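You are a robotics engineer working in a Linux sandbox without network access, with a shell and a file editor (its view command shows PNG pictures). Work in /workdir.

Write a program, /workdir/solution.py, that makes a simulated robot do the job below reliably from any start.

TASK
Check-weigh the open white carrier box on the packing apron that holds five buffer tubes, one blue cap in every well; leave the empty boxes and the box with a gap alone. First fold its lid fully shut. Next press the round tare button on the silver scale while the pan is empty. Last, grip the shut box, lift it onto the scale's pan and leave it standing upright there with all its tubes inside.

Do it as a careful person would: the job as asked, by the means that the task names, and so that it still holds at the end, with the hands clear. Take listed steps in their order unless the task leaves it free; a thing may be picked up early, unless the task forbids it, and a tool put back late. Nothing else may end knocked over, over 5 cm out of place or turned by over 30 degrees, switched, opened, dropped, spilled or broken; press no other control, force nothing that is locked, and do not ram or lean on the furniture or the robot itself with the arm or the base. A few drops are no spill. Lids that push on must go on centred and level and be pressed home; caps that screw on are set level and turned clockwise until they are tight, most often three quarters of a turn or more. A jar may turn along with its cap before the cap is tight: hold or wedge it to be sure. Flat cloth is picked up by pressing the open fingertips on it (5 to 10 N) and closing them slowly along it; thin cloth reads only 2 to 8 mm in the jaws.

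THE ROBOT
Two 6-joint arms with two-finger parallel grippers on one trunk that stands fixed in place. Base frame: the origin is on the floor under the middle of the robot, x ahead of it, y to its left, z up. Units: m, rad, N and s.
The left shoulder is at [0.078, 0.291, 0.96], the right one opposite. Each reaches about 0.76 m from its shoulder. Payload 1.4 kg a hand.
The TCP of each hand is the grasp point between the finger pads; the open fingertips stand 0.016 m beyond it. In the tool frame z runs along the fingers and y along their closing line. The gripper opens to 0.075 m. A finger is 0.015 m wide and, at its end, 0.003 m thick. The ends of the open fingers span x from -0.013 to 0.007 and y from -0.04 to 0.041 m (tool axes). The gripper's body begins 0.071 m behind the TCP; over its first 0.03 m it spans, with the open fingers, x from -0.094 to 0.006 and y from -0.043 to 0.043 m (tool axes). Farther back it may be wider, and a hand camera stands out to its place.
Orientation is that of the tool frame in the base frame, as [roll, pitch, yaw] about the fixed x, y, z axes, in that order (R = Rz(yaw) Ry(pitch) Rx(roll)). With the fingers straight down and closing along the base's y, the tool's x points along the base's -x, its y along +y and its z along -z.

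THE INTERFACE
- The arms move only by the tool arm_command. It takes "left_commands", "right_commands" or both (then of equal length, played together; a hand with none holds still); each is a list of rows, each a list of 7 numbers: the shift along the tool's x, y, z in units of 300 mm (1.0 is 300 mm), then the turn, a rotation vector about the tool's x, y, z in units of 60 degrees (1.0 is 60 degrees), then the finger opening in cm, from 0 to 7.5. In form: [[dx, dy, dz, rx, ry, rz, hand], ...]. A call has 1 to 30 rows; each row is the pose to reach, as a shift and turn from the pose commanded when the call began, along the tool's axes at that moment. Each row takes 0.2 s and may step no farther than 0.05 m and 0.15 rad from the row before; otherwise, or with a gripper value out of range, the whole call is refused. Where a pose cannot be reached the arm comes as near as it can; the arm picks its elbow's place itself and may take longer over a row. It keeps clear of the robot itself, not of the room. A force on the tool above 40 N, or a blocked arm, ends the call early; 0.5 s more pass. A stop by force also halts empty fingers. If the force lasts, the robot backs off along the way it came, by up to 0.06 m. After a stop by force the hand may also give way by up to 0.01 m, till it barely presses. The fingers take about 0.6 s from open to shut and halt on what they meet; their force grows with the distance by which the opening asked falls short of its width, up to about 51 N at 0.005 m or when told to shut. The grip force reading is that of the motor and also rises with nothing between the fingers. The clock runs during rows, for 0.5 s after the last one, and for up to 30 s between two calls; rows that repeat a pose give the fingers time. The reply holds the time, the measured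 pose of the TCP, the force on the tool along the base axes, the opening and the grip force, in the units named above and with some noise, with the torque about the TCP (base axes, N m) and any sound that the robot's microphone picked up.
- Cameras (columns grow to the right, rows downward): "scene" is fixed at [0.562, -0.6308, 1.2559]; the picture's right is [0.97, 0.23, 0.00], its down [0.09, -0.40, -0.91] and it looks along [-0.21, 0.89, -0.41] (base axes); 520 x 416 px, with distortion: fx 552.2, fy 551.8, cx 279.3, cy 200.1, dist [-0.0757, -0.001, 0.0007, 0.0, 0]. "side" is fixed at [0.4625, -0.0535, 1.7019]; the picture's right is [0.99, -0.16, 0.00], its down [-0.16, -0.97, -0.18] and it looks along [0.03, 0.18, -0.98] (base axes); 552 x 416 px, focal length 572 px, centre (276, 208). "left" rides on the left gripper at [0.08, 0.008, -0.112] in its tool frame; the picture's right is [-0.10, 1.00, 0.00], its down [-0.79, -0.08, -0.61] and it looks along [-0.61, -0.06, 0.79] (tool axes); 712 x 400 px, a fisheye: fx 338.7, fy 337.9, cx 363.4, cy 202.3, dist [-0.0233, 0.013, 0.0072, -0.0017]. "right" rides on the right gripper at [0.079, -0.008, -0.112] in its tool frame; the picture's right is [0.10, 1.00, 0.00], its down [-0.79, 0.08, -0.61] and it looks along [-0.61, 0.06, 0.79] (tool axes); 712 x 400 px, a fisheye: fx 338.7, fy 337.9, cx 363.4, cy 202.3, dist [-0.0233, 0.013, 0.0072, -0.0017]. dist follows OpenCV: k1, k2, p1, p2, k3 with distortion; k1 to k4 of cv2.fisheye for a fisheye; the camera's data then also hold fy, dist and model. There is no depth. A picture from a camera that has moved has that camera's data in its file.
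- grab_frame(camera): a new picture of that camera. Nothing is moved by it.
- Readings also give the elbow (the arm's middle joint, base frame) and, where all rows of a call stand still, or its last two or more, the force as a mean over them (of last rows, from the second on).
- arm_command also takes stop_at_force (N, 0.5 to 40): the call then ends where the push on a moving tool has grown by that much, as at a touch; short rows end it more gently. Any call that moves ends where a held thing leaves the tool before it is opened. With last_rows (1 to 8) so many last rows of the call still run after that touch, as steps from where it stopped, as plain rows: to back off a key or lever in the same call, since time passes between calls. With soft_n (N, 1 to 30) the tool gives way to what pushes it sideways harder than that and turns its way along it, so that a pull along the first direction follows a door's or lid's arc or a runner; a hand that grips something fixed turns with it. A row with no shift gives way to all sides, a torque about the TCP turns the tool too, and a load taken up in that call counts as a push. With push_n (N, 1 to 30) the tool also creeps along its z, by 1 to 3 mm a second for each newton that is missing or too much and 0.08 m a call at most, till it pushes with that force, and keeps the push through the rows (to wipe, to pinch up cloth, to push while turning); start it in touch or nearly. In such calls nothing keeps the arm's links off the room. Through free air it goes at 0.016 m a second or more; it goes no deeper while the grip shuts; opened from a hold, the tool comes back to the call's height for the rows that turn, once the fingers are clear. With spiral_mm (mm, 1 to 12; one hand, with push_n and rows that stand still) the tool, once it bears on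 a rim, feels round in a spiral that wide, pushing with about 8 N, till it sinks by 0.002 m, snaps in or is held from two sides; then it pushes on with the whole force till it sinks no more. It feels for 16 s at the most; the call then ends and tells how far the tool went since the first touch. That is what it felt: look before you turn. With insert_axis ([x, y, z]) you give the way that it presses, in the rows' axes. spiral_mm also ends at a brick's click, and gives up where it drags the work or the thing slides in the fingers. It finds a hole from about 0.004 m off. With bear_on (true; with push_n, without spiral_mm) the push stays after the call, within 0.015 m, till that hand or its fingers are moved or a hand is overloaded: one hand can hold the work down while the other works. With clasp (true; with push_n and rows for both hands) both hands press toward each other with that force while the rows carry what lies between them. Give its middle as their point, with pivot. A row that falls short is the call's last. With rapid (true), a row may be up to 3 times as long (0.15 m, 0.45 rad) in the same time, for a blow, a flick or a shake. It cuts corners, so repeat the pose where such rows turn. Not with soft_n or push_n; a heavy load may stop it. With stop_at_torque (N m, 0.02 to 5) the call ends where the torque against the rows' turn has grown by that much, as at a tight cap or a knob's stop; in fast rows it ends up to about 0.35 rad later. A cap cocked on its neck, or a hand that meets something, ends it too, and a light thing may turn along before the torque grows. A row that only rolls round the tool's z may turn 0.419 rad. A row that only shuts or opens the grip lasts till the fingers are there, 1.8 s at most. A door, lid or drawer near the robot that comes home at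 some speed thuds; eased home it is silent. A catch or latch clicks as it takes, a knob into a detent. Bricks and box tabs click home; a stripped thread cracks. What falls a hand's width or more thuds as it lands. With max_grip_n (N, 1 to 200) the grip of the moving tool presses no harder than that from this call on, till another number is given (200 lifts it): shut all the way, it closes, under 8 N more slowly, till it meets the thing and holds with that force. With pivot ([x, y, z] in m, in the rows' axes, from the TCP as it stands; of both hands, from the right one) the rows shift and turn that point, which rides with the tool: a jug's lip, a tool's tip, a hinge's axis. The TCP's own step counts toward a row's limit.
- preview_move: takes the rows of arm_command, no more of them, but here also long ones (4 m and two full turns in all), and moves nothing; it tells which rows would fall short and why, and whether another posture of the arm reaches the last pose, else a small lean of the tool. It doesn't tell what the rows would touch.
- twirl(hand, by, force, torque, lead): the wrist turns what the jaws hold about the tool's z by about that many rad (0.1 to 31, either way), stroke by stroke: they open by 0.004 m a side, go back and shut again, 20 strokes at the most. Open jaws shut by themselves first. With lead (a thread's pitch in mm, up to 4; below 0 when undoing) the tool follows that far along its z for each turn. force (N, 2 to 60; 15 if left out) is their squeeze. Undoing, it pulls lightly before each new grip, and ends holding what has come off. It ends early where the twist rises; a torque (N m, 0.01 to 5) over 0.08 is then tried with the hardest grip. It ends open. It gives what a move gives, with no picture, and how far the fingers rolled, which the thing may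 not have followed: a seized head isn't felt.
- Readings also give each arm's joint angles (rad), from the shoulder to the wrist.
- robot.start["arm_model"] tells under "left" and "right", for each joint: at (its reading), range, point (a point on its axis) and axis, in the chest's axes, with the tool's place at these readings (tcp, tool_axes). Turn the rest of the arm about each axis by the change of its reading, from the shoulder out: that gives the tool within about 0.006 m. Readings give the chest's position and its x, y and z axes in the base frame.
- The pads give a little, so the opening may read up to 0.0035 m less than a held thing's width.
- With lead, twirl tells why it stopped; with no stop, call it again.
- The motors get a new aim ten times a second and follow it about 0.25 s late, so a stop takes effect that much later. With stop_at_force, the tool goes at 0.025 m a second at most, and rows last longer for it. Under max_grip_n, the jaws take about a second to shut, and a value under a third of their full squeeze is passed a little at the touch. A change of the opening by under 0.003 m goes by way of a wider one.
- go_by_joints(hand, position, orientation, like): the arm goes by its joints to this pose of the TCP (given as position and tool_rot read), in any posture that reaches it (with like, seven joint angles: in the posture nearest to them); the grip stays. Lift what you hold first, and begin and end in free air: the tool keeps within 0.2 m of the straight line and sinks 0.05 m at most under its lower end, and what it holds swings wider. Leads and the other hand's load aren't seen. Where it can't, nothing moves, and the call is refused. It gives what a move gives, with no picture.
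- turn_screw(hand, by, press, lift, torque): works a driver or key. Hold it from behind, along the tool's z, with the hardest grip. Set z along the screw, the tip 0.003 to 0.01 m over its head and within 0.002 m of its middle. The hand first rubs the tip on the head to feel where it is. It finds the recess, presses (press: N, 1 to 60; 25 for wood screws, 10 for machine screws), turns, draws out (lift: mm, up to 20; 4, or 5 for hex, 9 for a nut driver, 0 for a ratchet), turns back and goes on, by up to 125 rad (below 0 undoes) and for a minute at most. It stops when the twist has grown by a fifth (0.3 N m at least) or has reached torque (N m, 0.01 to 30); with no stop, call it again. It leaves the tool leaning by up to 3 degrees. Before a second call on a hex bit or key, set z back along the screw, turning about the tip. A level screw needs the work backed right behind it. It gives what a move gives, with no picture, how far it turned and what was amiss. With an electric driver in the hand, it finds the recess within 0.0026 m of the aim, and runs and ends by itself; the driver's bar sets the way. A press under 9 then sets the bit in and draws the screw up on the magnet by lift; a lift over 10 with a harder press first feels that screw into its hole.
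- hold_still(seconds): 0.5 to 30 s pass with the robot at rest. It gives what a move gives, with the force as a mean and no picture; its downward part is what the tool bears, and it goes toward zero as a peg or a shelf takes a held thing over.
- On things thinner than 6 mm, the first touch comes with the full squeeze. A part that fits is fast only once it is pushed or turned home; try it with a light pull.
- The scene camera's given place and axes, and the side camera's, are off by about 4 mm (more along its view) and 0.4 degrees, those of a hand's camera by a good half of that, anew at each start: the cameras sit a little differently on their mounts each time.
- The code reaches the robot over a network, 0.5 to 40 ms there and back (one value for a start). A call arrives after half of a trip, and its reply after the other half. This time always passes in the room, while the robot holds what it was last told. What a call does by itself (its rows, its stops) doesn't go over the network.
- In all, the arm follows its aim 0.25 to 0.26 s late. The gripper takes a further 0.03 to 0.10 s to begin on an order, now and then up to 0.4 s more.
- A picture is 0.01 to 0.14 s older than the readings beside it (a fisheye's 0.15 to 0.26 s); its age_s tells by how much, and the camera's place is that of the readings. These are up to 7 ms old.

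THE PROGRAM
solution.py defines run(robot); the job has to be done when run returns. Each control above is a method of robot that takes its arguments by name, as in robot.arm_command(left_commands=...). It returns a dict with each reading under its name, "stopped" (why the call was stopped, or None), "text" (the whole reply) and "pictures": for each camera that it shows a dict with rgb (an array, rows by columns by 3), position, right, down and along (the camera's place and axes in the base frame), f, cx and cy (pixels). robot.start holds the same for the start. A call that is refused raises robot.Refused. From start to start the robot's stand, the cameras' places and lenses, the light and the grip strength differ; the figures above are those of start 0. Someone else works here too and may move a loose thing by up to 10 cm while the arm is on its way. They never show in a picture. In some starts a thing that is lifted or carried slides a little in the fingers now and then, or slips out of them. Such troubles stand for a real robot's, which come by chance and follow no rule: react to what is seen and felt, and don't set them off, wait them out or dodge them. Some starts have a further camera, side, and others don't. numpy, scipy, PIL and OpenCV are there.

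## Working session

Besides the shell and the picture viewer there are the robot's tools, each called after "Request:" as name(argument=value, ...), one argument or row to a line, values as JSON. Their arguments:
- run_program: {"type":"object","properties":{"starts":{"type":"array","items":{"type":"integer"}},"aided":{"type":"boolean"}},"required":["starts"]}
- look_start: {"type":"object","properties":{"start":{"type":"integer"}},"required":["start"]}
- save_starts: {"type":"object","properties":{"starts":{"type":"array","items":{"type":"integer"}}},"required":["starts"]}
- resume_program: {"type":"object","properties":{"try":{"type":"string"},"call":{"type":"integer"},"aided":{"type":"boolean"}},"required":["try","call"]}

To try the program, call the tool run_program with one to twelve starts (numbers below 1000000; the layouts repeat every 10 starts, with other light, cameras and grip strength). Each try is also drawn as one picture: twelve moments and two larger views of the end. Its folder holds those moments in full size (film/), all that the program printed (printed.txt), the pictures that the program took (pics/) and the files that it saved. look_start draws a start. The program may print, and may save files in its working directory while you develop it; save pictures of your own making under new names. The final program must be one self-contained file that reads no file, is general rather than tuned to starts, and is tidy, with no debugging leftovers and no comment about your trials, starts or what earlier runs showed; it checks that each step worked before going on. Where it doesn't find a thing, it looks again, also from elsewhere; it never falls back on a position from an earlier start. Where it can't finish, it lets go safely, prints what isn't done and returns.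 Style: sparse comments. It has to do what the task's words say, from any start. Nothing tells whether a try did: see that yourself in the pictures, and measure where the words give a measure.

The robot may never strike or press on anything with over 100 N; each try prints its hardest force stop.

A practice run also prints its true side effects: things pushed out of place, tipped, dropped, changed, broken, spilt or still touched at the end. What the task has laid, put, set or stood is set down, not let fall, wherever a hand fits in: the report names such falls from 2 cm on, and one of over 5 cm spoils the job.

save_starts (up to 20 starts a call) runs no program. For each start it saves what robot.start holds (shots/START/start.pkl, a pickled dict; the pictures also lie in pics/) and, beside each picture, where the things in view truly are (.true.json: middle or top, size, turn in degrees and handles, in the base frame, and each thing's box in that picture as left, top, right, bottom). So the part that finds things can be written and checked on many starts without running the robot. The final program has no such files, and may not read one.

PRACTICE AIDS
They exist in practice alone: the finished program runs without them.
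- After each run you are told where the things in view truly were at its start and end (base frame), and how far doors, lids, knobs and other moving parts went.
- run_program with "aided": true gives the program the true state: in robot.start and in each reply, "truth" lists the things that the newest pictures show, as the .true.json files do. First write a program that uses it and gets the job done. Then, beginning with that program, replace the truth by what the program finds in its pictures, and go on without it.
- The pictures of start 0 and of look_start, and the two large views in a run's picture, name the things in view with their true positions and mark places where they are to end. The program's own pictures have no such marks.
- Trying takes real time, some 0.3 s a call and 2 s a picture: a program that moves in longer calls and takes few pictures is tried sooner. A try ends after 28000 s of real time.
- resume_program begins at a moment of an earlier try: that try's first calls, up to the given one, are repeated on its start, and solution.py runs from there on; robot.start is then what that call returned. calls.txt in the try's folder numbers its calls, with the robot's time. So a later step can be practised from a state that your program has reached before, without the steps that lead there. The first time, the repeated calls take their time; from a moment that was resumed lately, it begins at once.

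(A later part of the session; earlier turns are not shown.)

View /workdir/dev/s.png

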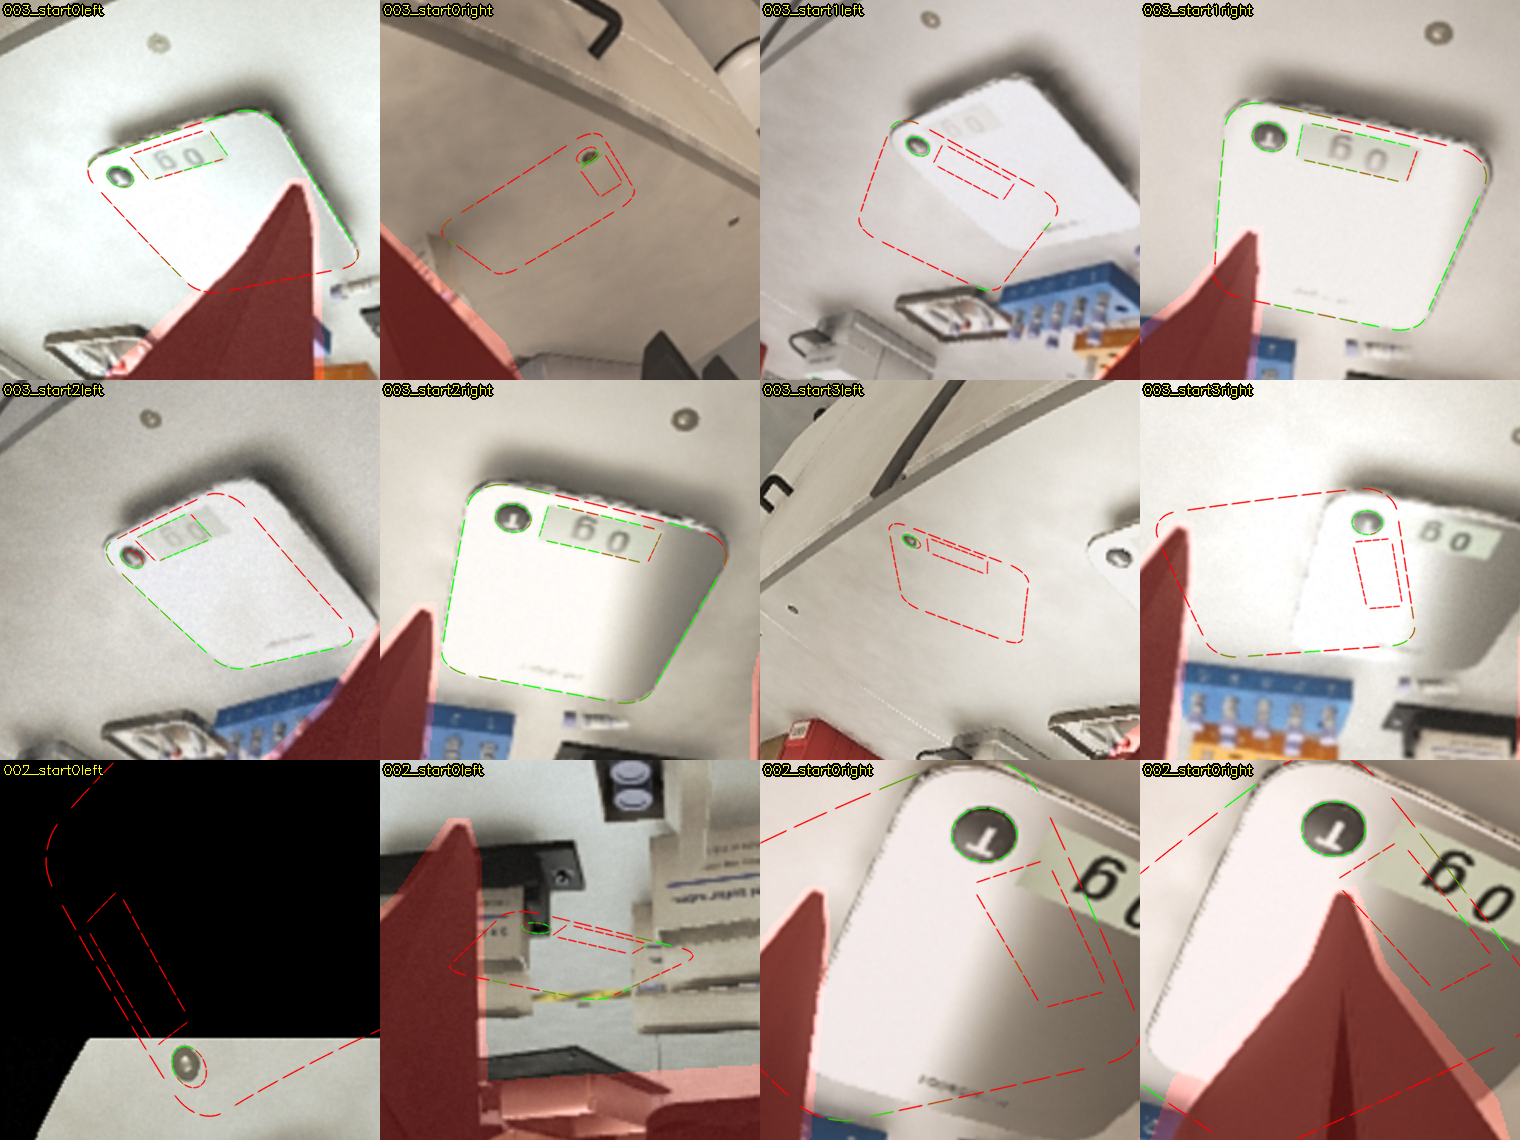

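```bash
cd /workdir; ls . src dev runs; wc -l src/*.py; cat src/a_geom.py src/b_box.py
```

```text
.:
dev
pics
runs
shots
solution.py
src
start0

dev:
a3.py
a3b.py
e1.py
e2.py
e3.py
e4.py
kin.py
lib0.py
lib1.py
m_scene_0.png
m_scene_1.png
m_side_0.png
m_side_1.png
mont.py
ov.py
rec.py
s.png
sheet.py
summ.py
t1.py
t2.py
t3.py
t4.py
t5.py
t6.py
t7.py
t8.py
v.py
z.png
zoom.py

runs:
002_start0
003_start0
003_start1
003_start2
003_start3
004_start1
004_start3
005_start0

src:
a_geom.py
b_box.py
c_tips.py
d_scale.py
g_hand.py
  131 src/a_geom.py
  156 src/b_box.py
   43 src/c_tips.py
   74 src/d_scale.py
  105 src/g_hand.py
  509 total
import cv2
import numpy as np
from scipy.ndimage import map_coordinates
from scipy.spatial.transform import Rotation

BENCH = 0.82
BOX_L, BOX_W, BOX_H = 0.080, 0.022, 0.051
CAP_PITCH, CAP_R, CAP_DEPTH = 0.015, 0.0063, 0.002
LID, FLAP = 0.022, 0.010
SCALE_H, SCALE_L, SCALE_W, SCALE_CORNER = 0.018, 0.155, 0.140, 0.019
BUTTON, BUTTON_R = np.array([-0.058, -0.045, 0.003]), 0.009
DISPLAY, DISPLAY_HALF = np.array([-0.0585, 0.0, 0.0]), (0.012, 0.0295)
PAN = np.array([0.018, 0.0, 0.0])
UP = np.array([0.0, 0.0, 1.0])


def rot(v):
    return cv2.Rodrigues(np.asarray(v, float))[0]


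def rotvec(R):
    return Rotation.from_matrix(R).as_rotvec()


def turn_z(deg):
    return rot([0, 0, np.radians(deg)])


def heading(v):
    return np.degrees(np.arctan2(v[1], v[0]))


def wrap(deg, period=360.0):
    return (deg + period / 2) % period - period / 2


def norm(v):
    return float(np.linalg.norm(v))


def tool_axes(yaw, tilt):
    """Fingers down, swung by tilt toward the heading yaw, closing level."""
    return turn_z(yaw) @ rot([0, -np.radians(tilt), 0]) @ np.diag([-1.0, 1.0, -1.0])


class Pose:
    def __init__(self, p, R):
        self.p, self.R = np.array(p, float), np.array(R, float)

    def __call__(self, points):
        return np.asarray(points, float) @ self.R.T + self.p

    def __mul__(self, other):
        return Pose(self(other.p), self.R @ other.R)

    def inverse(self):
        return Pose(-self.R.T @ self.p, self.R.T)

    def nudged(self, x):
        return Pose(self.p + x[:3], rot(x[3:6]) @ self.R)

    def level(self):
        return Pose(self.p, turn_z(self.yaw))

    @property
    def yaw(self):
        return heading(self.R[:, 0])

    @property
    def lean(self):
        return np.degrees(np.arccos(np.clip(self.R[2, 2], -1, 1)))


class View:
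    """One picture with its camera."""

    def __init__(self, picture):
        self.data = picture
        self.eye = np.array(picture["position"], float)
        axes = np.array([picture[k] for k in ("right", "down", "along")], float)
        self.axes = Rotation.from_matrix(axes).as_matrix()
        self.rgb = np.asarray(picture["rgb"], np.float32)
        self.logs = np.log(cv2.GaussianBlur(self.rgb, (0, 0), 0.7) + 25.0)
        self.gray = self.logs.mean(2)
        self.blue = self.logs[..., 2] - self.logs[..., :2].mean(2)
        self.free = np.ones(self.gray.shape, np.float32)

    def project(self, points):
        c = self.data
        X = (np.asarray(points, float) - self.eye) @ self.axes.T
        k = c.get("dist", np.zeros(5))
        if c.get("model") == "fisheye":
            r = np.maximum(np.hypot(X[..., 0], X[..., 1]), 1e-9)
            a = np.arctan2(r, X[..., 2])
            s = np.minimum(a, 1.3) ** 2
            g = a * (1 + s * (k[0] + s * (k[1] + s * (k[2] + s * k[3])))) / r
            x, y = X[..., 0] * g, X[..., 1] * g
        else:
            depth = np.maximum(X[..., 2], 1e-3)
            x, y = X[..., 0] / depth, X[..., 1] / depth
            s = np.minimum(x * x + y * y, 1.0)
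            g = 1 + s * (k[0] + s * (k[1] + s * k[4]))
            x, y = (x * g + 2 * k[2] * x * y + k[3] * (s + 2 * x * x),
                    y * g + 2 * k[3] * x * y + k[2] * (s + 2 * y * y))
        return np.stack([c["cx"] + c["f"] * x, c["cy"] + c.get("fy", c["f"]) * y], -1)

    @staticmethod
    def sample(image, uv, outside=np.nan):
        return map_coordinates(image, [uv[..., 1], uv[..., 0]], order=1, cval=outside)

    def at(self, image, points, outside=np.nan):
        return self.sample(image, self.project(points), outside)

    def plan(self, z, low, high, cell):
        """Pixel maps that show the level z from straight above; rows run along x."""
        x, y = np.meshgrid(np.arange(low[0], high[0], cell), np.arange(low[1], high[1], cell), indexing="ij")
        points = np.stack([x, y, np.full_like(x, z)], -1)
        return points, self.project(points).astype(np.float32)


def warp(image, uv):
    return cv2.remap(image, uv[..., 0], uv[..., 1], cv2.INTER_LINEAR, borderMode=cv2.BORDER_REPLICATE)


def blur(image, sigma):
    return cv2.GaussianBlur(image, (0, 0), sigma)


def shifted(image, d):
    M = np.float32([[1, 0, -d[1]], [0, 1, -d[0]]])
    return cv2.warpAffine(image, M, image.shape[::-1], borderMode=cv2.BORDER_REPLICATE)


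def cap_rows(view, low, high, count=3):
    """Likeliest places of five blue caps in a row, as poses of the box's mouth."""
    cell = 0.002
    points, uv = view.plan(BENCH + BOX_H - CAP_DEPTH, low, high, cell)
    seen = view.sample(view.free, uv, 0.0).astype(np.float32)
    blue, gray = warp(view.blue, uv), warp(view.gray, uv)
    blue = blur(blue - np.median(blue[seen > 0.5]) if seen.any() else blue, 1.2)
    red = warp(view.logs[..., 0] - view.logs[..., 1], uv)
    lavender = blue - 2 * np.maximum(-blur(red, 1.2) - 0.05, 0)
    gray = blur(gray, 0.8)
    best = np.full(blue.shape, -9.0, np.float32)
    best_yaw = np.zeros(blue.shape)
    for yaw in range(-90, 90, 5):
        along = turn_z(yaw)[:2, 0] / cell
        across = turn_z(yaw)[:2, 1] / cell
        for scale in (0.88, 1.0, 1.13):
            side = np.maximum(shifted(lavender, across * 0.014 * scale), shifted(lavender, -across * 0.014 * scale))
            walls = (shifted(gray, across * 0.008 * scale) + shifted(gray, -across * 0.008 * scale)) / 2
            cap = (np.minimum(lavender - np.maximum(side, 0), 0.15) + 0.1 * np.clip(gray - walls, -0.5, 0.5)) * seen
            caps = np.array([shifted(cap, along * k * CAP_PITCH * scale) for k in range(-2, 3)])
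            beyond = sum(np.maximum(shifted(lavender, along * k * CAP_PITCH * scale), 0) for k in (-3.2, 3.2))
            score = (caps.min(0) + caps.mean(0)) / 2 - 0.3 * beyond
            best_yaw[score > best] = yaw
            best = np.maximum(best, score)
    found = []
    for _ in range(count):
        i, j = np.unravel_index(best.argmax(), best.shape)
        found.append((float(best[i, j]), Pose(points[i, j] + CAP_DEPTH * UP, turn_z(best_yaw[i, j]))))
        cv2.circle(best, (int(j), int(i)), int(0.03 / cell), -9.0, -1)
    return found


class Outline:
    """Short pieces of a model's edges. A sign of +1 says that it is brighter toward `side`, 0 leaves it open."""

    SAMPLES = np.linspace(-0.5, 0.5, 5)

    def __init__(self):
        self.points, self.sides, self.signs, self.names = [], [], [], []

    def add(self, name, points, side, sign):
        self.points.append(points)
        self.sides.append(np.broadcast_to(side, points.shape))
        self.signs.append(sign)
        self.names.append(name)

    def line(self, name, a, b, side, sign=0, piece=0.009):
        a, b = np.array(a, float), np.array(b, float)
        n = max(1, round(norm(b - a) / piece))
        for k in range(n):
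            t = 0.06 + 0.88 * (k + 0.5 + 0.8 * self.SAMPLES) / n
            self.add(name, a + t[:, None] * (b - a), np.array(side, float), sign)

    def arc(self, name, centre, radius, sign, pieces=6, start=0.0, sweep=2 * np.pi):
        for k in range(pieces):
            a = start + sweep * (k + 0.5 + 0.8 * self.SAMPLES) / pieces
            out = np.stack([np.cos(a), np.sin(a), 0 * a], -1)
            self.add(name, centre + radius * out, out, sign)

    def done(self):
        self.points, self.sides, self.signs, self.names = map(np.array, (self.points, self.sides, self.signs, self.names))
        return self


class Fit:
    def __init__(self, pose, outline, support, visible):
        self.pose, self.outline, self.support, self.visible = pose, outline, support, visible

    def score(self, *names):
        """How well the picture bears out the named edges, 0 to 1; those out of sight count for little."""
        chosen = np.isin(self.outline.names, names) if names else np.ones(len(self.support), bool)
        return float(self.support[chosen].sum() / max((0.3 + 0.7 * self.visible[chosen]).sum(), 1))


def edge_profiles(view, outline, pose, reach, image=None):
    """Brightness slope across each piece of the outline, over offsets of up to `reach` pixels."""
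    uv = view.project(pose(outline.points))
    tangent = np.gradient(uv, axis=1)
    normal = np.stack([-tangent[..., 1], tangent[..., 0]], -1)
    normal /= np.maximum(np.linalg.norm(normal, axis=-1, keepdims=True), 1e-9)
    toward = view.project(pose(outline.points + 1e-3 * outline.sides)) - uv
    normal *= np.where((normal * toward).sum(-1, keepdims=True) < 0, -1, 1)
    offsets = np.arange(-reach - 1, reach + 1.01, 0.5)
    where = uv[:, :, None] + normal[:, :, None] * offsets[:, None]
    values = view.sample(view.gray if image is None else image, where).mean(1)
    slope = np.nan_to_num(values[:, 4:] - values[:, :-4])
    free = view.sample(view.free, where, 0.0).min(1)[:, 2:-2] > 0.9
    slope *= free
    signs = outline.signs[:, None]
    strength = np.where(signs == 0, np.abs(slope), np.maximum(slope * signs, 0))
    return uv, normal, offsets[2:-2], strength, free[:, free.shape[1] // 2]


def fit_outline(view, outline_at, guess, shift_sd, turn_sd, reaches=(7, 5, 4, 3, 2, 2, 2), anchor=None, image=None):
    """Moves a model's pose till its edges lie on those of the picture. Gives the pose and each piece's support."""
    pose, anchor = guess, anchor or guess
    prior = 1 / np.r_[np.broadcast_to(shift_sd, 3), np.radians(np.broadcast_to(turn_sd, 3))]
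    for reach in reaches:
        outline = outline_at(pose)
        uv, normal, offsets, strength, visible = edge_profiles(view, outline, pose, reach, image)
        peak = (np.sqrt(strength) * np.exp(-0.5 * (offsets / reach) ** 2)).argmax(1)
        rows = np.arange(len(peak))
        for _ in range(3):
            peak = np.clip(peak, 1, len(offsets) - 2)
            peak = peak + np.array([strength[rows, peak + k] for k in (-1, 0, 1)]).argmax(0) - 1
        inside = (peak > 0) & (peak < len(offsets) - 1)
        peak = np.clip(peak, 1, len(offsets) - 2)
        a, b, c = (strength[rows, peak + k] for k in (-1, 0, 1))
        target = offsets[peak] + 0.25 * np.clip((c - a) / np.maximum(2 * b - a - c, 1e-6), -1, 1)
        trust = np.clip((b - 0.02) / 0.12, 0, 1) * inside
        steps = np.diag([1e-4] * 3 + [1e-3] * 3)
        J = np.stack([((view.project(pose.nudged(s)(outline.points)) - uv) * normal).sum(-1).mean(1) / s.sum()
                      for s in steps], 1)
        away = np.r_[pose.p - anchor.p, rotvec(pose.R @ anchor.R.T)]
        x, scale = np.zeros(6), float(reach)
        for _ in range(6):
            w = trust / (1 + ((target - J @ x) / scale) ** 2) ** 2 / (0.3 * reach) ** 2
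            x = np.linalg.solve(J.T @ (J * w[:, None]) + np.diag(prior ** 2), J.T @ (w * target) - prior ** 2 * away)
            scale = max(0.7 * scale, 0.4 * reach)
        pose = pose.nudged(x)
    miss = target - J @ x
    return Fit(pose, outline, trust * np.exp(-0.5 * (miss / 0.8) ** 2), visible)


def box_outline(eye, shut):
    """Edges of the carton seen from `eye`. Origin: middle of the mouth; x along the row, y toward the hinge."""
    a, b, h = BOX_L / 2, BOX_W / 2, BOX_H
    o = Outline()
    ends = [s for s in (-1, 1) if s * eye[0] > a + 0.004]
    faces = [s for s in (-1, 1) if s * eye[1] > b + 0.008]
    for s in ends:
        o.line("foot", (s * a, -b, -h), (s * a, b, -h), (0, 0, -1))
    for t in faces:
        o.line("foot", (-a, t * b, -h), (a, t * b, -h), (0, 0, -1))
    for s in (-1, 1):
        for t in (-1, 1):
            if s in ends or t in faces:
                o.line("post", (s * a, t * b, -h), (s * a, t * b, 0), (s, t, 0))
    if shut:
        for s in (-1, 1):
            o.line("top", (s * a, -b, 0), (s * a, b, 0), (s, 0, 0))
            o.line("top", (-a, s * b, 0), (a, s * b, 0), (0, s, 0))
        return o.done()
    a, b = a - 0.0006, b - 0.0006
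    for s in (-1, 1):
        o.line("rim", (s * a, -b, 0), (s * a, b, 0), (s, 0, 0), 1, 0.006)
        o.line("rim", (-a, s * b, 0), (a, s * b, 0), (0, s, 0), 1)
    for k in range(-2, 3):
        o.arc("cap", np.array([k * CAP_PITCH, 0, -CAP_DEPTH]), CAP_R, -1)
    return o.done()


def fit_box(view, guess, shut, shift_sd=0.01, turn_sd=4.0, **options):
    return fit_outline(view, lambda pose: box_outline(pose.inverse()(view.eye), shut), guess, shift_sd, turn_sd, **options)
```

```bash
cd /workdir; cat src/c_tips.py src/d_scale.py src/g_hand.py dev/v.py dev/rec.py dev/e4.py dev/t7.py
```

```text
def fingertip_in(view, near):
    """Where the dark, upward-pointing fingertip ends in a hand camera's picture, or None."""
    fine, half = 4, 15
    rows, cols = np.mgrid[-half:half:1 / fine, -half:half:1 / fine]
    patch = view.sample(view.rgb.mean(2), np.stack([cols + near[0], rows + near[1]], -1))
    dark, ground = np.percentile(patch[-4 * fine:], 8), np.percentile(patch[:12 * fine], 30)
    if not ground - dark > 25:
        return None
    labels = cv2.connectedComponents((patch < (dark + ground) / 2).astype(np.uint8))[1]
    ys, xs = np.nonzero(labels == np.bincount(labels[-1][labels[-1] > 0]).argmax())
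    depth = (ys - ys.min()) / fine
    neck = xs[(depth >= 2) & (depth < 5)]
    if ys.min() < 2 * fine or not neck.size or not 3 < np.ptp(neck) / fine < 13:
        return None
    return near + np.array([neck.mean(), ys.min()]) / fine - half


def mount_shift(view, tool, opening):
    """How far the camera sits from where it is said to, in tool axes, judged by the open fingertips."""
    tips = tool([[0.007, s * (opening / 2 + 0.0017), 0.016] for s in (-1, 1)])
    expected = view.project(tips)
    seen = [fingertip_in(view, uv) for uv in expected]
    if any(uv is None for uv in seen):
        return None
    J = np.stack([(view.project(tips - 1e-4 * axis) - expected).ravel() / 1e-4 for axis in tool.R.T], 1)
    error = (np.array(seen) - expected).ravel()
    shift = np.linalg.lstsq(J, error, rcond=None)[0]
    return shift if norm(J @ shift - error) < 2.5 and norm(shift) < 0.009 else None


def mask_gripper(view, tool, opening):
    """Marks the part of a hand camera's picture that the gripper hides."""
    end = [(0.007, 0, 0.016), (0.007, 0.002, 0.016), (-0.005, 0, 0.016), (-0.005, 0.002, 0.016)]
    waist = [(0.007, 0, -0.011), (0.007, 0.007, -0.011), (-0.028, 0, -0.011)]
    root = [(0.007, 0.023, -0.043), (0.007, 0.025, -0.066), (0.007, 0, -0.07), (-0.06, 0, -0.06)]
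    parts = [(np.array(part) + (0, opening / 2, 0)) * (1, s, 1) for s in (-1, 1) for part in (end + waist, waist + root)]
    parts.append([(0.007, y, z) for y in (-0.055, 0, 0.055) for z in (-0.061, -0.11)])
    hidden = np.zeros(view.gray.shape, np.uint8)
    for part in parts:
        cv2.fillConvexPoly(hidden, cv2.convexHull(view.project(tool(part)).round().astype(np.int32)), 1)
    view.free = 1 - cv2.dilate(hidden, np.ones((7, 7), np.uint8)).astype(np.float32)


def scale_outline():
    """Origin: middle of the scale's top; x points away from the display."""
    o = Outline()
    a, b, r = SCALE_L / 2 - 0.001, SCALE_W / 2 - 0.001, SCALE_CORNER
    for s in (-1, 1):
        o.line("plate", (s * a, r - b, 0), (s * a, b - r, 0), (s, 0, 0), piece=0.016)
        o.line("plate", (r - a, s * b, 0), (a - r, s * b, 0), (0, s, 0), piece=0.016)
        for t in (-1, 1):
            start = np.arctan2(t, s) - np.pi / 4
            o.arc("plate", np.array([s * (a - r), t * (b - r), 0]), r, 0, 2, start, np.pi / 2)
    a, b = DISPLAY_HALF
    for s in (-1, 1):
        o.line("display", DISPLAY + (s * a, -b, 0), DISPLAY + (s * a, b, 0), (s, 0, 0))
        o.line("display", DISPLAY + (-a, s * b, 0), DISPLAY + (a, s * b, 0), (0, s, 0), piece=0.006)
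    o.arc("button", BUTTON - 0.001 * UP, BUTTON_R, 1, 12)
    return o.done()


def fit_scale(view, guess, shift_sd=0.012, turn_sd=4.0, **options):
    outline = scale_outline()
    hinge = Pose(BUTTON, np.eye(3))
    outline.points = outline.points - BUTTON
    image = 1.5 * view.logs[..., 2] - 0.5 * view.logs[..., 1]
    fit = fit_outline(view, lambda pose: outline, guess * hinge, shift_sd, turn_sd, image=2 * image, **options)
    outline.points = outline.points + BUTTON
    fit.pose = fit.pose * hinge.inverse()
    return fit


def scale_pattern(yaw, zoom, cell):
    """The print on the scale's front strip as seen from above, centred on the display, and the strip's extent."""
    n = int(0.085 * zoom / cell)
    grid = np.stack(np.mgrid[-n:n + 1, -n:n + 1], -1) * cell / zoom
    x, y = np.moveaxis(grid @ turn_z(yaw)[:2, :2], -1, 0)
    ink = 1.0 * (np.hypot(x, y - BUTTON[1]) < BUTTON_R) - 0.5 * (np.hypot(x - 0.002, y - BUTTON[1]) < 0.003)
    ink += 0.15 * ((abs(x) < DISPLAY_HALF[0]) & (abs(y) < DISPLAY_HALF[1]))
    for cx, cy in ((-0.001, -0.008), (0.001, 0.010)):
        ink += 0.35 * ((abs(x - cx) < 0.008) & (abs(y - cy) < 0.0055))
    strip = (x > -0.013) & (x < 0.06) & (abs(y) < 0.059)
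    return ink.astype(np.float32), strip.astype(np.float32)


def scale_places(view, low, high, yaws=range(-180, 180, 6), count=3):
    """Likeliest poses of the scale, each with its match from 0 to 1."""
    cell = 0.0025
    points, uv = view.plan(BENCH + SCALE_H, low, high, cell / 2)
    seen = (view.sample(view.free, uv, 0.0) > 0.9).astype(np.float32)

    def detail(image, weight):
        near, wide = (blur(image * weight, s) / np.maximum(blur(weight, s), 1e-3) for s in (1.6, 7.0))
        return ((near - wide) * weight)[::2, ::2]

    dark = detail(-warp(view.gray, uv), seen)
    best, choice = np.zeros(dark.shape, np.float32), np.zeros(dark.shape + (2,))
    for yaw in yaws:
        for zoom in (0.88, 1.0, 1.13):
            ink, strip = scale_pattern(yaw, zoom, cell / 2)
            pad = (ink.shape[0] // 2) % 2
            ink, strip = (np.pad(a, pad) for a in (ink, strip))
            ink, strip = detail(ink, np.ones_like(ink)) * strip[::2, ::2], strip[::2, ::2]
            energy = cv2.filter2D(dark * dark, -1, strip, borderType=cv2.BORDER_CONSTANT) + 1e-4 * strip.sum()
            match = cv2.filter2D(dark, -1, ink, borderType=cv2.BORDER_CONSTANT) / np.sqrt(energy) / norm(ink)
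            choice[match > best] = yaw, zoom
            best = np.maximum(best, match)
    found = []
    for _ in range(count):
        i, j = np.unravel_index(best.argmax(), best.shape)
        yaw, zoom = choice[i, j]
        centre = view.eye + (points[2 * i, 2 * j] - view.eye) / max(zoom, 0.5)
        found.append((float(best[i, j]), Pose(centre - turn_z(yaw) @ DISPLAY, turn_z(yaw))))
        cv2.circle(best, (int(j), int(i)), int(0.03 / cell), 0.0, -1)
    return found


class Chain:
    """The arm's kinematics, for telling beforehand what it can reach."""

    LIVE = [0, 1, 3, 4, 5, 6]

    def __init__(self, start, side):
        model = start["arm_model"][side]
        self.at, self.range, self.point, self.axis = (
            np.array(model[k], float)[self.LIVE] for k in ("at", "range", "point", "axis"))
        self.axis /= np.linalg.norm(self.axis, axis=1)[:, None]
        self.point += start["chest position"]
        axes = Rotation.from_matrix(np.array(model["tool_axes"]).T).as_matrix()
        self.tool = Pose(np.add(model["tcp"], start["chest position"]), axes)

    def forward(self, q):
        link, axes, points = Pose(np.zeros(3), np.eye(3)), [], []
        for axis, point, angle in zip(self.axis, self.point, q - self.at):
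            axes.append(link.R @ axis)
            points.append(link(point))
            R = rot(axis * angle)
            link = link * Pose(point - R @ point, R)
        tool = link * self.tool
        return tool, np.vstack([np.cross(axes, tool.p - np.array(points)).T, np.transpose(axes)])

    def reaches(self, pose, margin=0.12):
        low, high = self.range[:, 0] + margin, self.range[:, 1] - margin
        low[2] += 2 * margin
        weights = np.array([1, 1, 1, 0.2, 0.2, 0.2])
        q = np.array([0.4, 0.8, 1.0, 1.0, 1.57, 0.2])
        for _ in range(40):
            tool, J = self.forward(q)
            error = weights * np.r_[pose.p - tool.p, rotvec(pose.R @ tool.R.T)]
            if norm(error) < 3e-4:
                return True
            J = J * weights[:, None]
            step = np.linalg.solve(J.T @ J + 1e-5 * np.eye(6), J.T @ error)
            q = np.clip(q + step * min(1, 0.3 / np.abs(step).max()), low, high)
        return False


TIP = np.array([0.004, 0.0, 0.016])


class Hand:
    def __init__(self, robot, side, readings):
        self.robot, self.side, self.readings = robot, side, readings
        self.chain = Chain(robot.start, side)
        self.aim = self.pose
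        self.grip = self.opening

    @property
    def pose(self):
        angles = self.readings[self.side + "_tool_rot"]
        return Pose(self.readings[self.side + "_position"], Rotation.from_euler("xyz", angles).as_matrix())

    @property
    def tip(self):
        return self.pose(TIP)

    @property
    def opening(self):
        return self.readings[self.side + "_opening"]

    @property
    def force(self):
        return np.array(self.readings[self.side + "_force"])

    def send(self, goal, step=0.03, hold=0, **options):
        shift, turn = self.aim.R.T @ (goal.p - self.aim.p), rotvec(self.aim.R.T @ goal.R)
        n = int(np.clip(np.ceil(max(norm(shift) / step, norm(turn) / 0.11)), 1, 30 - hold))
        grip = float(np.clip(100 * self.grip, 0, 7.5))
        rows = [[*(shift * k / n / 0.3).tolist(), *(turn * k / n / np.radians(60)).tolist(), grip]
                for k in [*range(1, n + 1), *[n] * hold]]
        reply = self.robot.arm_command(**{self.side + "_commands": rows}, **options)
        self.readings.update(reply)
        self.aim = self.pose if reply["stopped"] or "push_n" in options else goal
        return reply

    def steer(self, goal, gain=0.7, slack=0.014, **options):
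        """One step toward the goal, aimed past it by the sag that the readings show."""
        sag = self.aim.p - self.pose.p
        return self.send(Pose(goal.p + sag * min(gain, slack / max(norm(sag), 1e-9)), goal.R), **options)

    def settle(self, goal, within=0.0015, tries=5):
        for _ in range(tries):
            if norm(goal.p - self.pose.p) < within:
                break
            self.steer(goal, 1.0)

    def look(self, wait=True):
        if wait:
            self.readings.update(self.robot.hold_still(seconds=0.5))
        return View(self.robot.grab_frame(camera=self.side)["pictures"][self.side])


def tip_at(point, R):
    return Pose(point - R @ TIP, R)


def levelled(thing, about):
    """A fitted pose of a thing that stands level, less the lean that the wrist's unread play gives it."""
    R = turn_z(thing.yaw) @ thing.R.T
    return Pose(about + R @ (thing.p - about), R @ thing.R), R
import sys,glob,pickle,time
import numpy as np
np.set_printoptions(precision=1,suppress=True,linewidth=170)
for _f in sorted(glob.glob('/workdir/src/[a-f]_*.py')): exec(compile(open(_f).read(),_f,'exec'))
def draw(view,outline,pose,sup=None,size=200,k=2,centre=None):
    c=view.project(pose(outline.points).reshape(-1,3).mean(0) if centre is None else centre); o=np.round(c-size/2).astype(int)
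    M=np.float32([[k,0,-k*o[0]+(k-1)/2],[0,k,-k*o[1]+(k-1)/2]])
    im=cv2.warpAffine(view.rgb[...,::-1].astype(np.uint8),M,(size*k,size*k),flags=cv2.INTER_CUBIC)
    uv=(view.project(pose(outline.points))-o)*k+(k-1)/2
    for i,u in enumerate(uv):
        s=1 if sup is None else sup[i]
        cv2.polylines(im,[(u*16).astype(np.int32)],False,(0,255*float(s),255*float(1-s)),1,cv2.LINE_AA,4)
    return im
def label(im,t):
    im=np.ascontiguousarray(im); cv2.putText(im,t,(3,14),0,.45,(0,0,0),3); cv2.putText(im,t,(3,14),0,.45,(0,255,255),1); return im
def sheet(ims,cols,out='/workdir/dev/s.png'):
    ims=ims+[ims[0]*0]*(-len(ims)%cols)
    cv2.imwrite(out,np.vstack([np.hstack(ims[i:i+cols]) for i in range(0,len(ims),cols)]))
def tp(r,side): return Pose(r[side+'_position'],Rotation.from_euler('xyz',r[side+'_tool_rot']).as_matrix())
def views(path):
    """all pictures of a log as (camera, View, state), hand cameras mount-corrected and masked"""
    L=pickle.load(open(path,'rb')); L=[x[2] if isinstance(x,tuple) else x for x in L]; st={}; out=[]; sh={'left':[],'right':[]}
    for k,r in enumerate(L):
        st={**st,**r}; st['call']=k
        for n,pic in r.get('pictures',{}).items():
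            v=View(pic); out.append((n,v,st))
            if n in sh and st[n+'_opening']>.07 and k and len(sh[n])<3:
                s=mount_shift(v,tp(st,n),st[n+'_opening'])
                if s is not None: sh[n].append(s)
    for n,v,st in out:
        if n in sh:
            T=tp(st,n)
            if sh[n]: v.eye=v.eye+T.R@np.median(sh[n],0)
            mask_gripper(v,T,st[n+'_opening'])
    return out


import pickle, sys, io
class Rec:
    """dev only: records all calls"""
    def __init__(s, robot):
        s.r, s.start, s.log, s.Refused = robot, robot.start, [('start', {}, robot.start)], robot.Refused
    def __getattr__(s, n):
        f = getattr(s.r, n)
        def g(**kw):
            r = f(**kw); s.log.append((n, kw, r)); return r
        return g
    def truth(s, name, near=None):
        for _, _, r in s.log[::-1]:
            c = [x for x in r.get('truth') or [] if x['name'] == name]
            if c: return c[0] if near is None else min(c, key=lambda x: norm(np.subtract(x['centre'], near)))
    def save(s): pickle.dump(s.log, open('log.pkl', 'wb'))
np.set_printoptions(precision=1, suppress=True, linewidth=170)

def run(robot):
    robot = Rec(robot); rd = dict(robot.start); L = Hand(robot, 'left', rd)
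    b0 = np.array(robot.truth('carrier box')['centre'])
    R = tool_axes(0, 32); L.grip = 0
    L.send(tip_at(b0 + [-.02, 0, .075], R), hold=1)
    v = L.look(); box = fit_box(v, cap_rows(v, b0 - .08, b0 + .08)[0][1], False)[0]
    box, Q = levelled(box, L.tip); R = Q.T @ tool_axes(box.yaw, 32)
    L.send(tip_at(box([-.012, .04, .04]), R)); L.settle(tip_at(box([-.012, .04, .04]), R), .003)
    for z in (.03, .02, .012): L.steer(tip_at(box([0, .04, z]), R))
    g = tip_at(box([0, .034, .012]), R); L.steer(g); L.settle(g)
    v = L.look(); b2 = fit_box(v, box, False)[0]; b2, Q = levelled(b2, L.tip)
    print('refit', (b2.p - box.p) * 1e3); box = Pose(b2.p, box.R)
    path = [(.030, .012), (.026, .012), (.022, .012), (.018, .012), (.014, .012), (.010, .012), (.006, .012), (.003, .011), (0, .009), (-.002, .007), (-.003, .004), (-.004, .001), (-.004, -.002), (-.004, -.005), (-.004, .02)]
    for k, (y, z) in enumerate(path):
        r = L.steer(tip_at(box([0, y, z]), R), 0.9)
        L.look(False)
        if k in (6, 9, 13, 14): robot.grab_frame(camera='scene')
        t = robot.truth('carrier box', b0); lid = robot.truth('box lid', b0)
        print(k, box.inverse()(L.tip) * 1e3, 'F', L.force, 'lid', lid['now'], 'box', (t['centre'] - b0) * 1e3, t['yaw'], t['tilt'], {k: v for k, v in r.items() if 'sound' in k or 'hear' in k})
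    robot.hold_still(seconds=3); L.look(); print(robot.truth('box lid', b0)['now'])
    robot.save()
from v import *
ims=[]
for f,c in [(f'003_start{i}',c) for i,c in enumerate(((.57,-.05),(.52,-.15),(.52,-.1),(.57,-.05)))]+[('002_start0',(.57,-.05))]:
    pics=views(f'/workdir/runs/{f}/log.pkl')
    pics=[pics[k] for k in ((0,3,4,5) if f[2]=='3' else (5,6,-4,-3))]
    for n,v,st in pics:
        t0=time.time(); C=scale_places(v,(.33,-.4),(.8,.3)); t1=time.time()
        F=[fit_scale(v,p) for _,p in C]; g=F[0]
        print(f,n,[round(s,2) for s,_ in C],[round(x.score(),2) for x in F],(g.pose.p-[*c,.838])*1e3,np.degrees(rotvec(g.pose.R)),[round(g.score(k),2) for k in('plate','display','button')],'%.1f'%(t1-t0))
        v.rgb[...,0]+=60*(1-v.free); v.rgb=v.rgb.clip(0,255)
        if n in('left','right'): ims.append(label(draw(v,g.outline,g.pose,g.support,size=190),f+n))
sheet(ims,4)
```

View /workdir/start0/pics/000_scene.png

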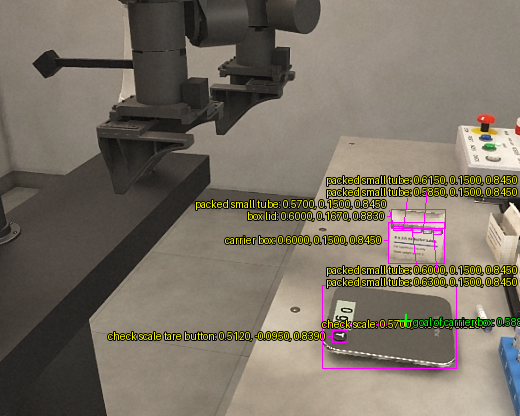

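```bash
cd /workdir; ls runs/003_start0 runs/003_start0/pics; cat dev/e3.py; cat dev/sheet.py; cat dev/build.sh; nproc; free -g; cat shots/0/pics/*side.true.json | head -c 5000
```

```text
runs/003_start0:
calls.txt
film
film.png
log.pkl
pics
printed.txt
solution.py

runs/003_start0/pics:
000_left.json
000_left.png
000_right.json
000_right.png
000_scene.json
000_scene.png
000_side.json
000_side.png
003_left.json
003_left.png
009_right.json
009_right.png
012_left.json
012_left.png
016_left.json
016_left.png
019_left.json
019_left.png
023_left.json
023_left.png
026_left.json
026_left.png
029_left.json
029_left.png
033_left.json
033_left.png
034_scene.json
034_scene.png
035_right.json
035_right.png

def run(robot):
    st = robot.start; ch = Chain(st, 'left')
    cp, cR = np.array(st['left_position']), rpy(st['left_tool_rot'])
    out = []
    def go(p, R, n, hold=0, tag=''):
        nonlocal cp, cR
        d, w = cR.T @ (p - cp), log(cR.T @ R)
        rows = [[*map(float, d * k / n / .3), *map(float, w * k / n / np.radians(60)), 0.0] for k in list(range(1, n + 1)) + [n] * hold]
        r = robot.arm_command(left_commands=rows)
        cp, cR = p, R
        out.append((tag, p, R, r))
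    P = np.array([.55, .13, .94]); R = tool(0, 33)
    go(P, R, 14, 2, 'start')
    for ax in (1, 2, 0):
        for k in list(range(1, 7)) + list(range(5, -7, -1)) + list(range(-5, 1)):
            go(P + np.eye(3)[ax] * k * .004, R, 1, 0, 'ax%d' % ax)
    q0, _ = ch.ik(P, R, ch.at)
    for j in range(6):
        for k in list(range(1, 5)) + list(range(3, -5, -1)) + list(range(-3, 1)):
            p, Rk, _ = ch.fk(q0 + np.eye(6)[j] * k * .012)
            go(p, Rk, 1, 0, 'j%d' % j)
    rng = np.random.default_rng(0)
    for k in range(30):
        go(P + rng.uniform(-.025, .025, 3), R, 5, 0, 'rnd')
    pickle.dump((st, out), open('log.pkl', 'wb'))
import sys,glob,cv2,numpy as np,os
# sheet.py out cols scale files...
out,cols,sc=sys.argv[1],int(sys.argv[2]),float(sys.argv[3])
ims=[]
for f in sys.argv[4:]:
    im=cv2.imread(f); im=cv2.resize(im,None,fx=sc,fy=sc,interpolation=cv2.INTER_AREA if sc<1 else cv2.INTER_CUBIC)
    cv2.putText(im,'/'.join(f.split('/')[-3::2])[-34:],(5,16),0,0.5,(0,255,255),1); ims.append(im)
H=max(i.shape[0] for i in ims);W=max(i.shape[1] for i in ims)
rows=(len(ims)+cols-1)//cols
S=np.zeros((rows*H,cols*W,3),np.uint8)
for k,im in enumerate(ims): S[k//cols*H:k//cols*H+im.shape[0],k%cols*W:k%cols*W+im.shape[1]]=im
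cv2.imwrite(out,S)
2
               total        used        free      shared  buff/cache   available
Mem:               3           0           3           0           0           3
Swap:              0           0           0
{"time_s": 0.0, "things": [{"name": "box lid", "centre": [0.6, 0.167, 0.883], "handles": [[0.6, 0.172, 0.89]], "moves": "turns", "axis": [-1.0, 0.0, 0.0], "pivot": [0.6, 0.161, 0.871], "now": 120.0, "shut_open": [0.0, 115.0], "box": [315, 138, 368, 157]}, {"name": "check scale tare button", "centre": [0.512, -0.095, 0.839], "handles": [[0.512, -0.095, 0.841]], "moves": "slides", "axis": [0.0, 0.0, -1.0], "now": -0.0, "shut_open": [0.0, 0.002], "box": [306, 327, 318, 339]}, {"name": "carrier box", "centre": [0.6, 0.15, 0.845], "size": [0.08, 0.022, 0.051], "yaw": 0.0, "tilt": 0, "foot_top_z": [0.82, 0.871], "box": [313, 149, 371, 179]}, {"name": "check scale pan", "top": [0.588, -0.05, 0.838], "size": [0.116, 0.075], "yaw": -90.0}, {"name": "packed small tube", "centre": [0.57, 0.15, 0.845], "size": [0.013, 0.013, 0.047], "yaw": 0.0, "tilt": 0, "foot_top_z": [0.822, 0.869], "box": [319, 159, 327, 170]}, {"name": "packed small tube", "centre": [0.585, 0.15, 0.845], "size": [0.013, 0.013, 0.047], "yaw": 37.0, "tilt": 0, "foot_top_z": [0.822, 0.869], "box": [328, 158, 337, 169]}, {"name": "packed small tube", "centre": [0.6, 0.15, 0.845], "size": [0.013, 0.013, 0.047], "yaw": 74.0, "tilt": 0, "foot_top_z": [0.822, 0.869], "box": [338, 156, 347, 167]}, {"name": "packed small tube", "centre": [0.615, 0.15, 0.845], "size": [0.013, 0.013, 0.047], "yaw": 111.0, "tilt": 0, "foot_top_z": [0.822, 0.869], "box": [347, 155, 357, 166]}, {"name": "check scale", "centre": [0.57, -0.05, 0.829], "size": [0.14, 0.155, 0.018], "yaw": -90.0, "tilt": 0, "foot_top_z": [0.82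, 0.838], "box": [288, 244, 402, 350]}, {"name": "packed small tube", "centre": [0.63, 0.15, 0.845], "size": [0.013, 0.013, 0.047], "yaw": 148.0, "tilt": 0, "foot_top_z": [0.822, 0.869], "box": [357, 153, 367, 164]}, {"name": "top drawer", "centre": [0.542, 0.19, 0.655], "handles": [[0.384, 0.19, 0.695]], "moves": "slides", "axis": [-1.0, 0.0, 0.0], "now": 0.0, "shut_open": [0.0, 0.34], "box": [205, 163, 228, 234]}]}cat: dev/build.sh: No such file or directory
```

```bash
cd /workdir; python dev/sheet.py dev/s.png 2 1 runs/003_start{0,1,2,3}/pics/009_right.png runs/003_start{0,1}/pics/003_left.png
```

```text
(no output)
```

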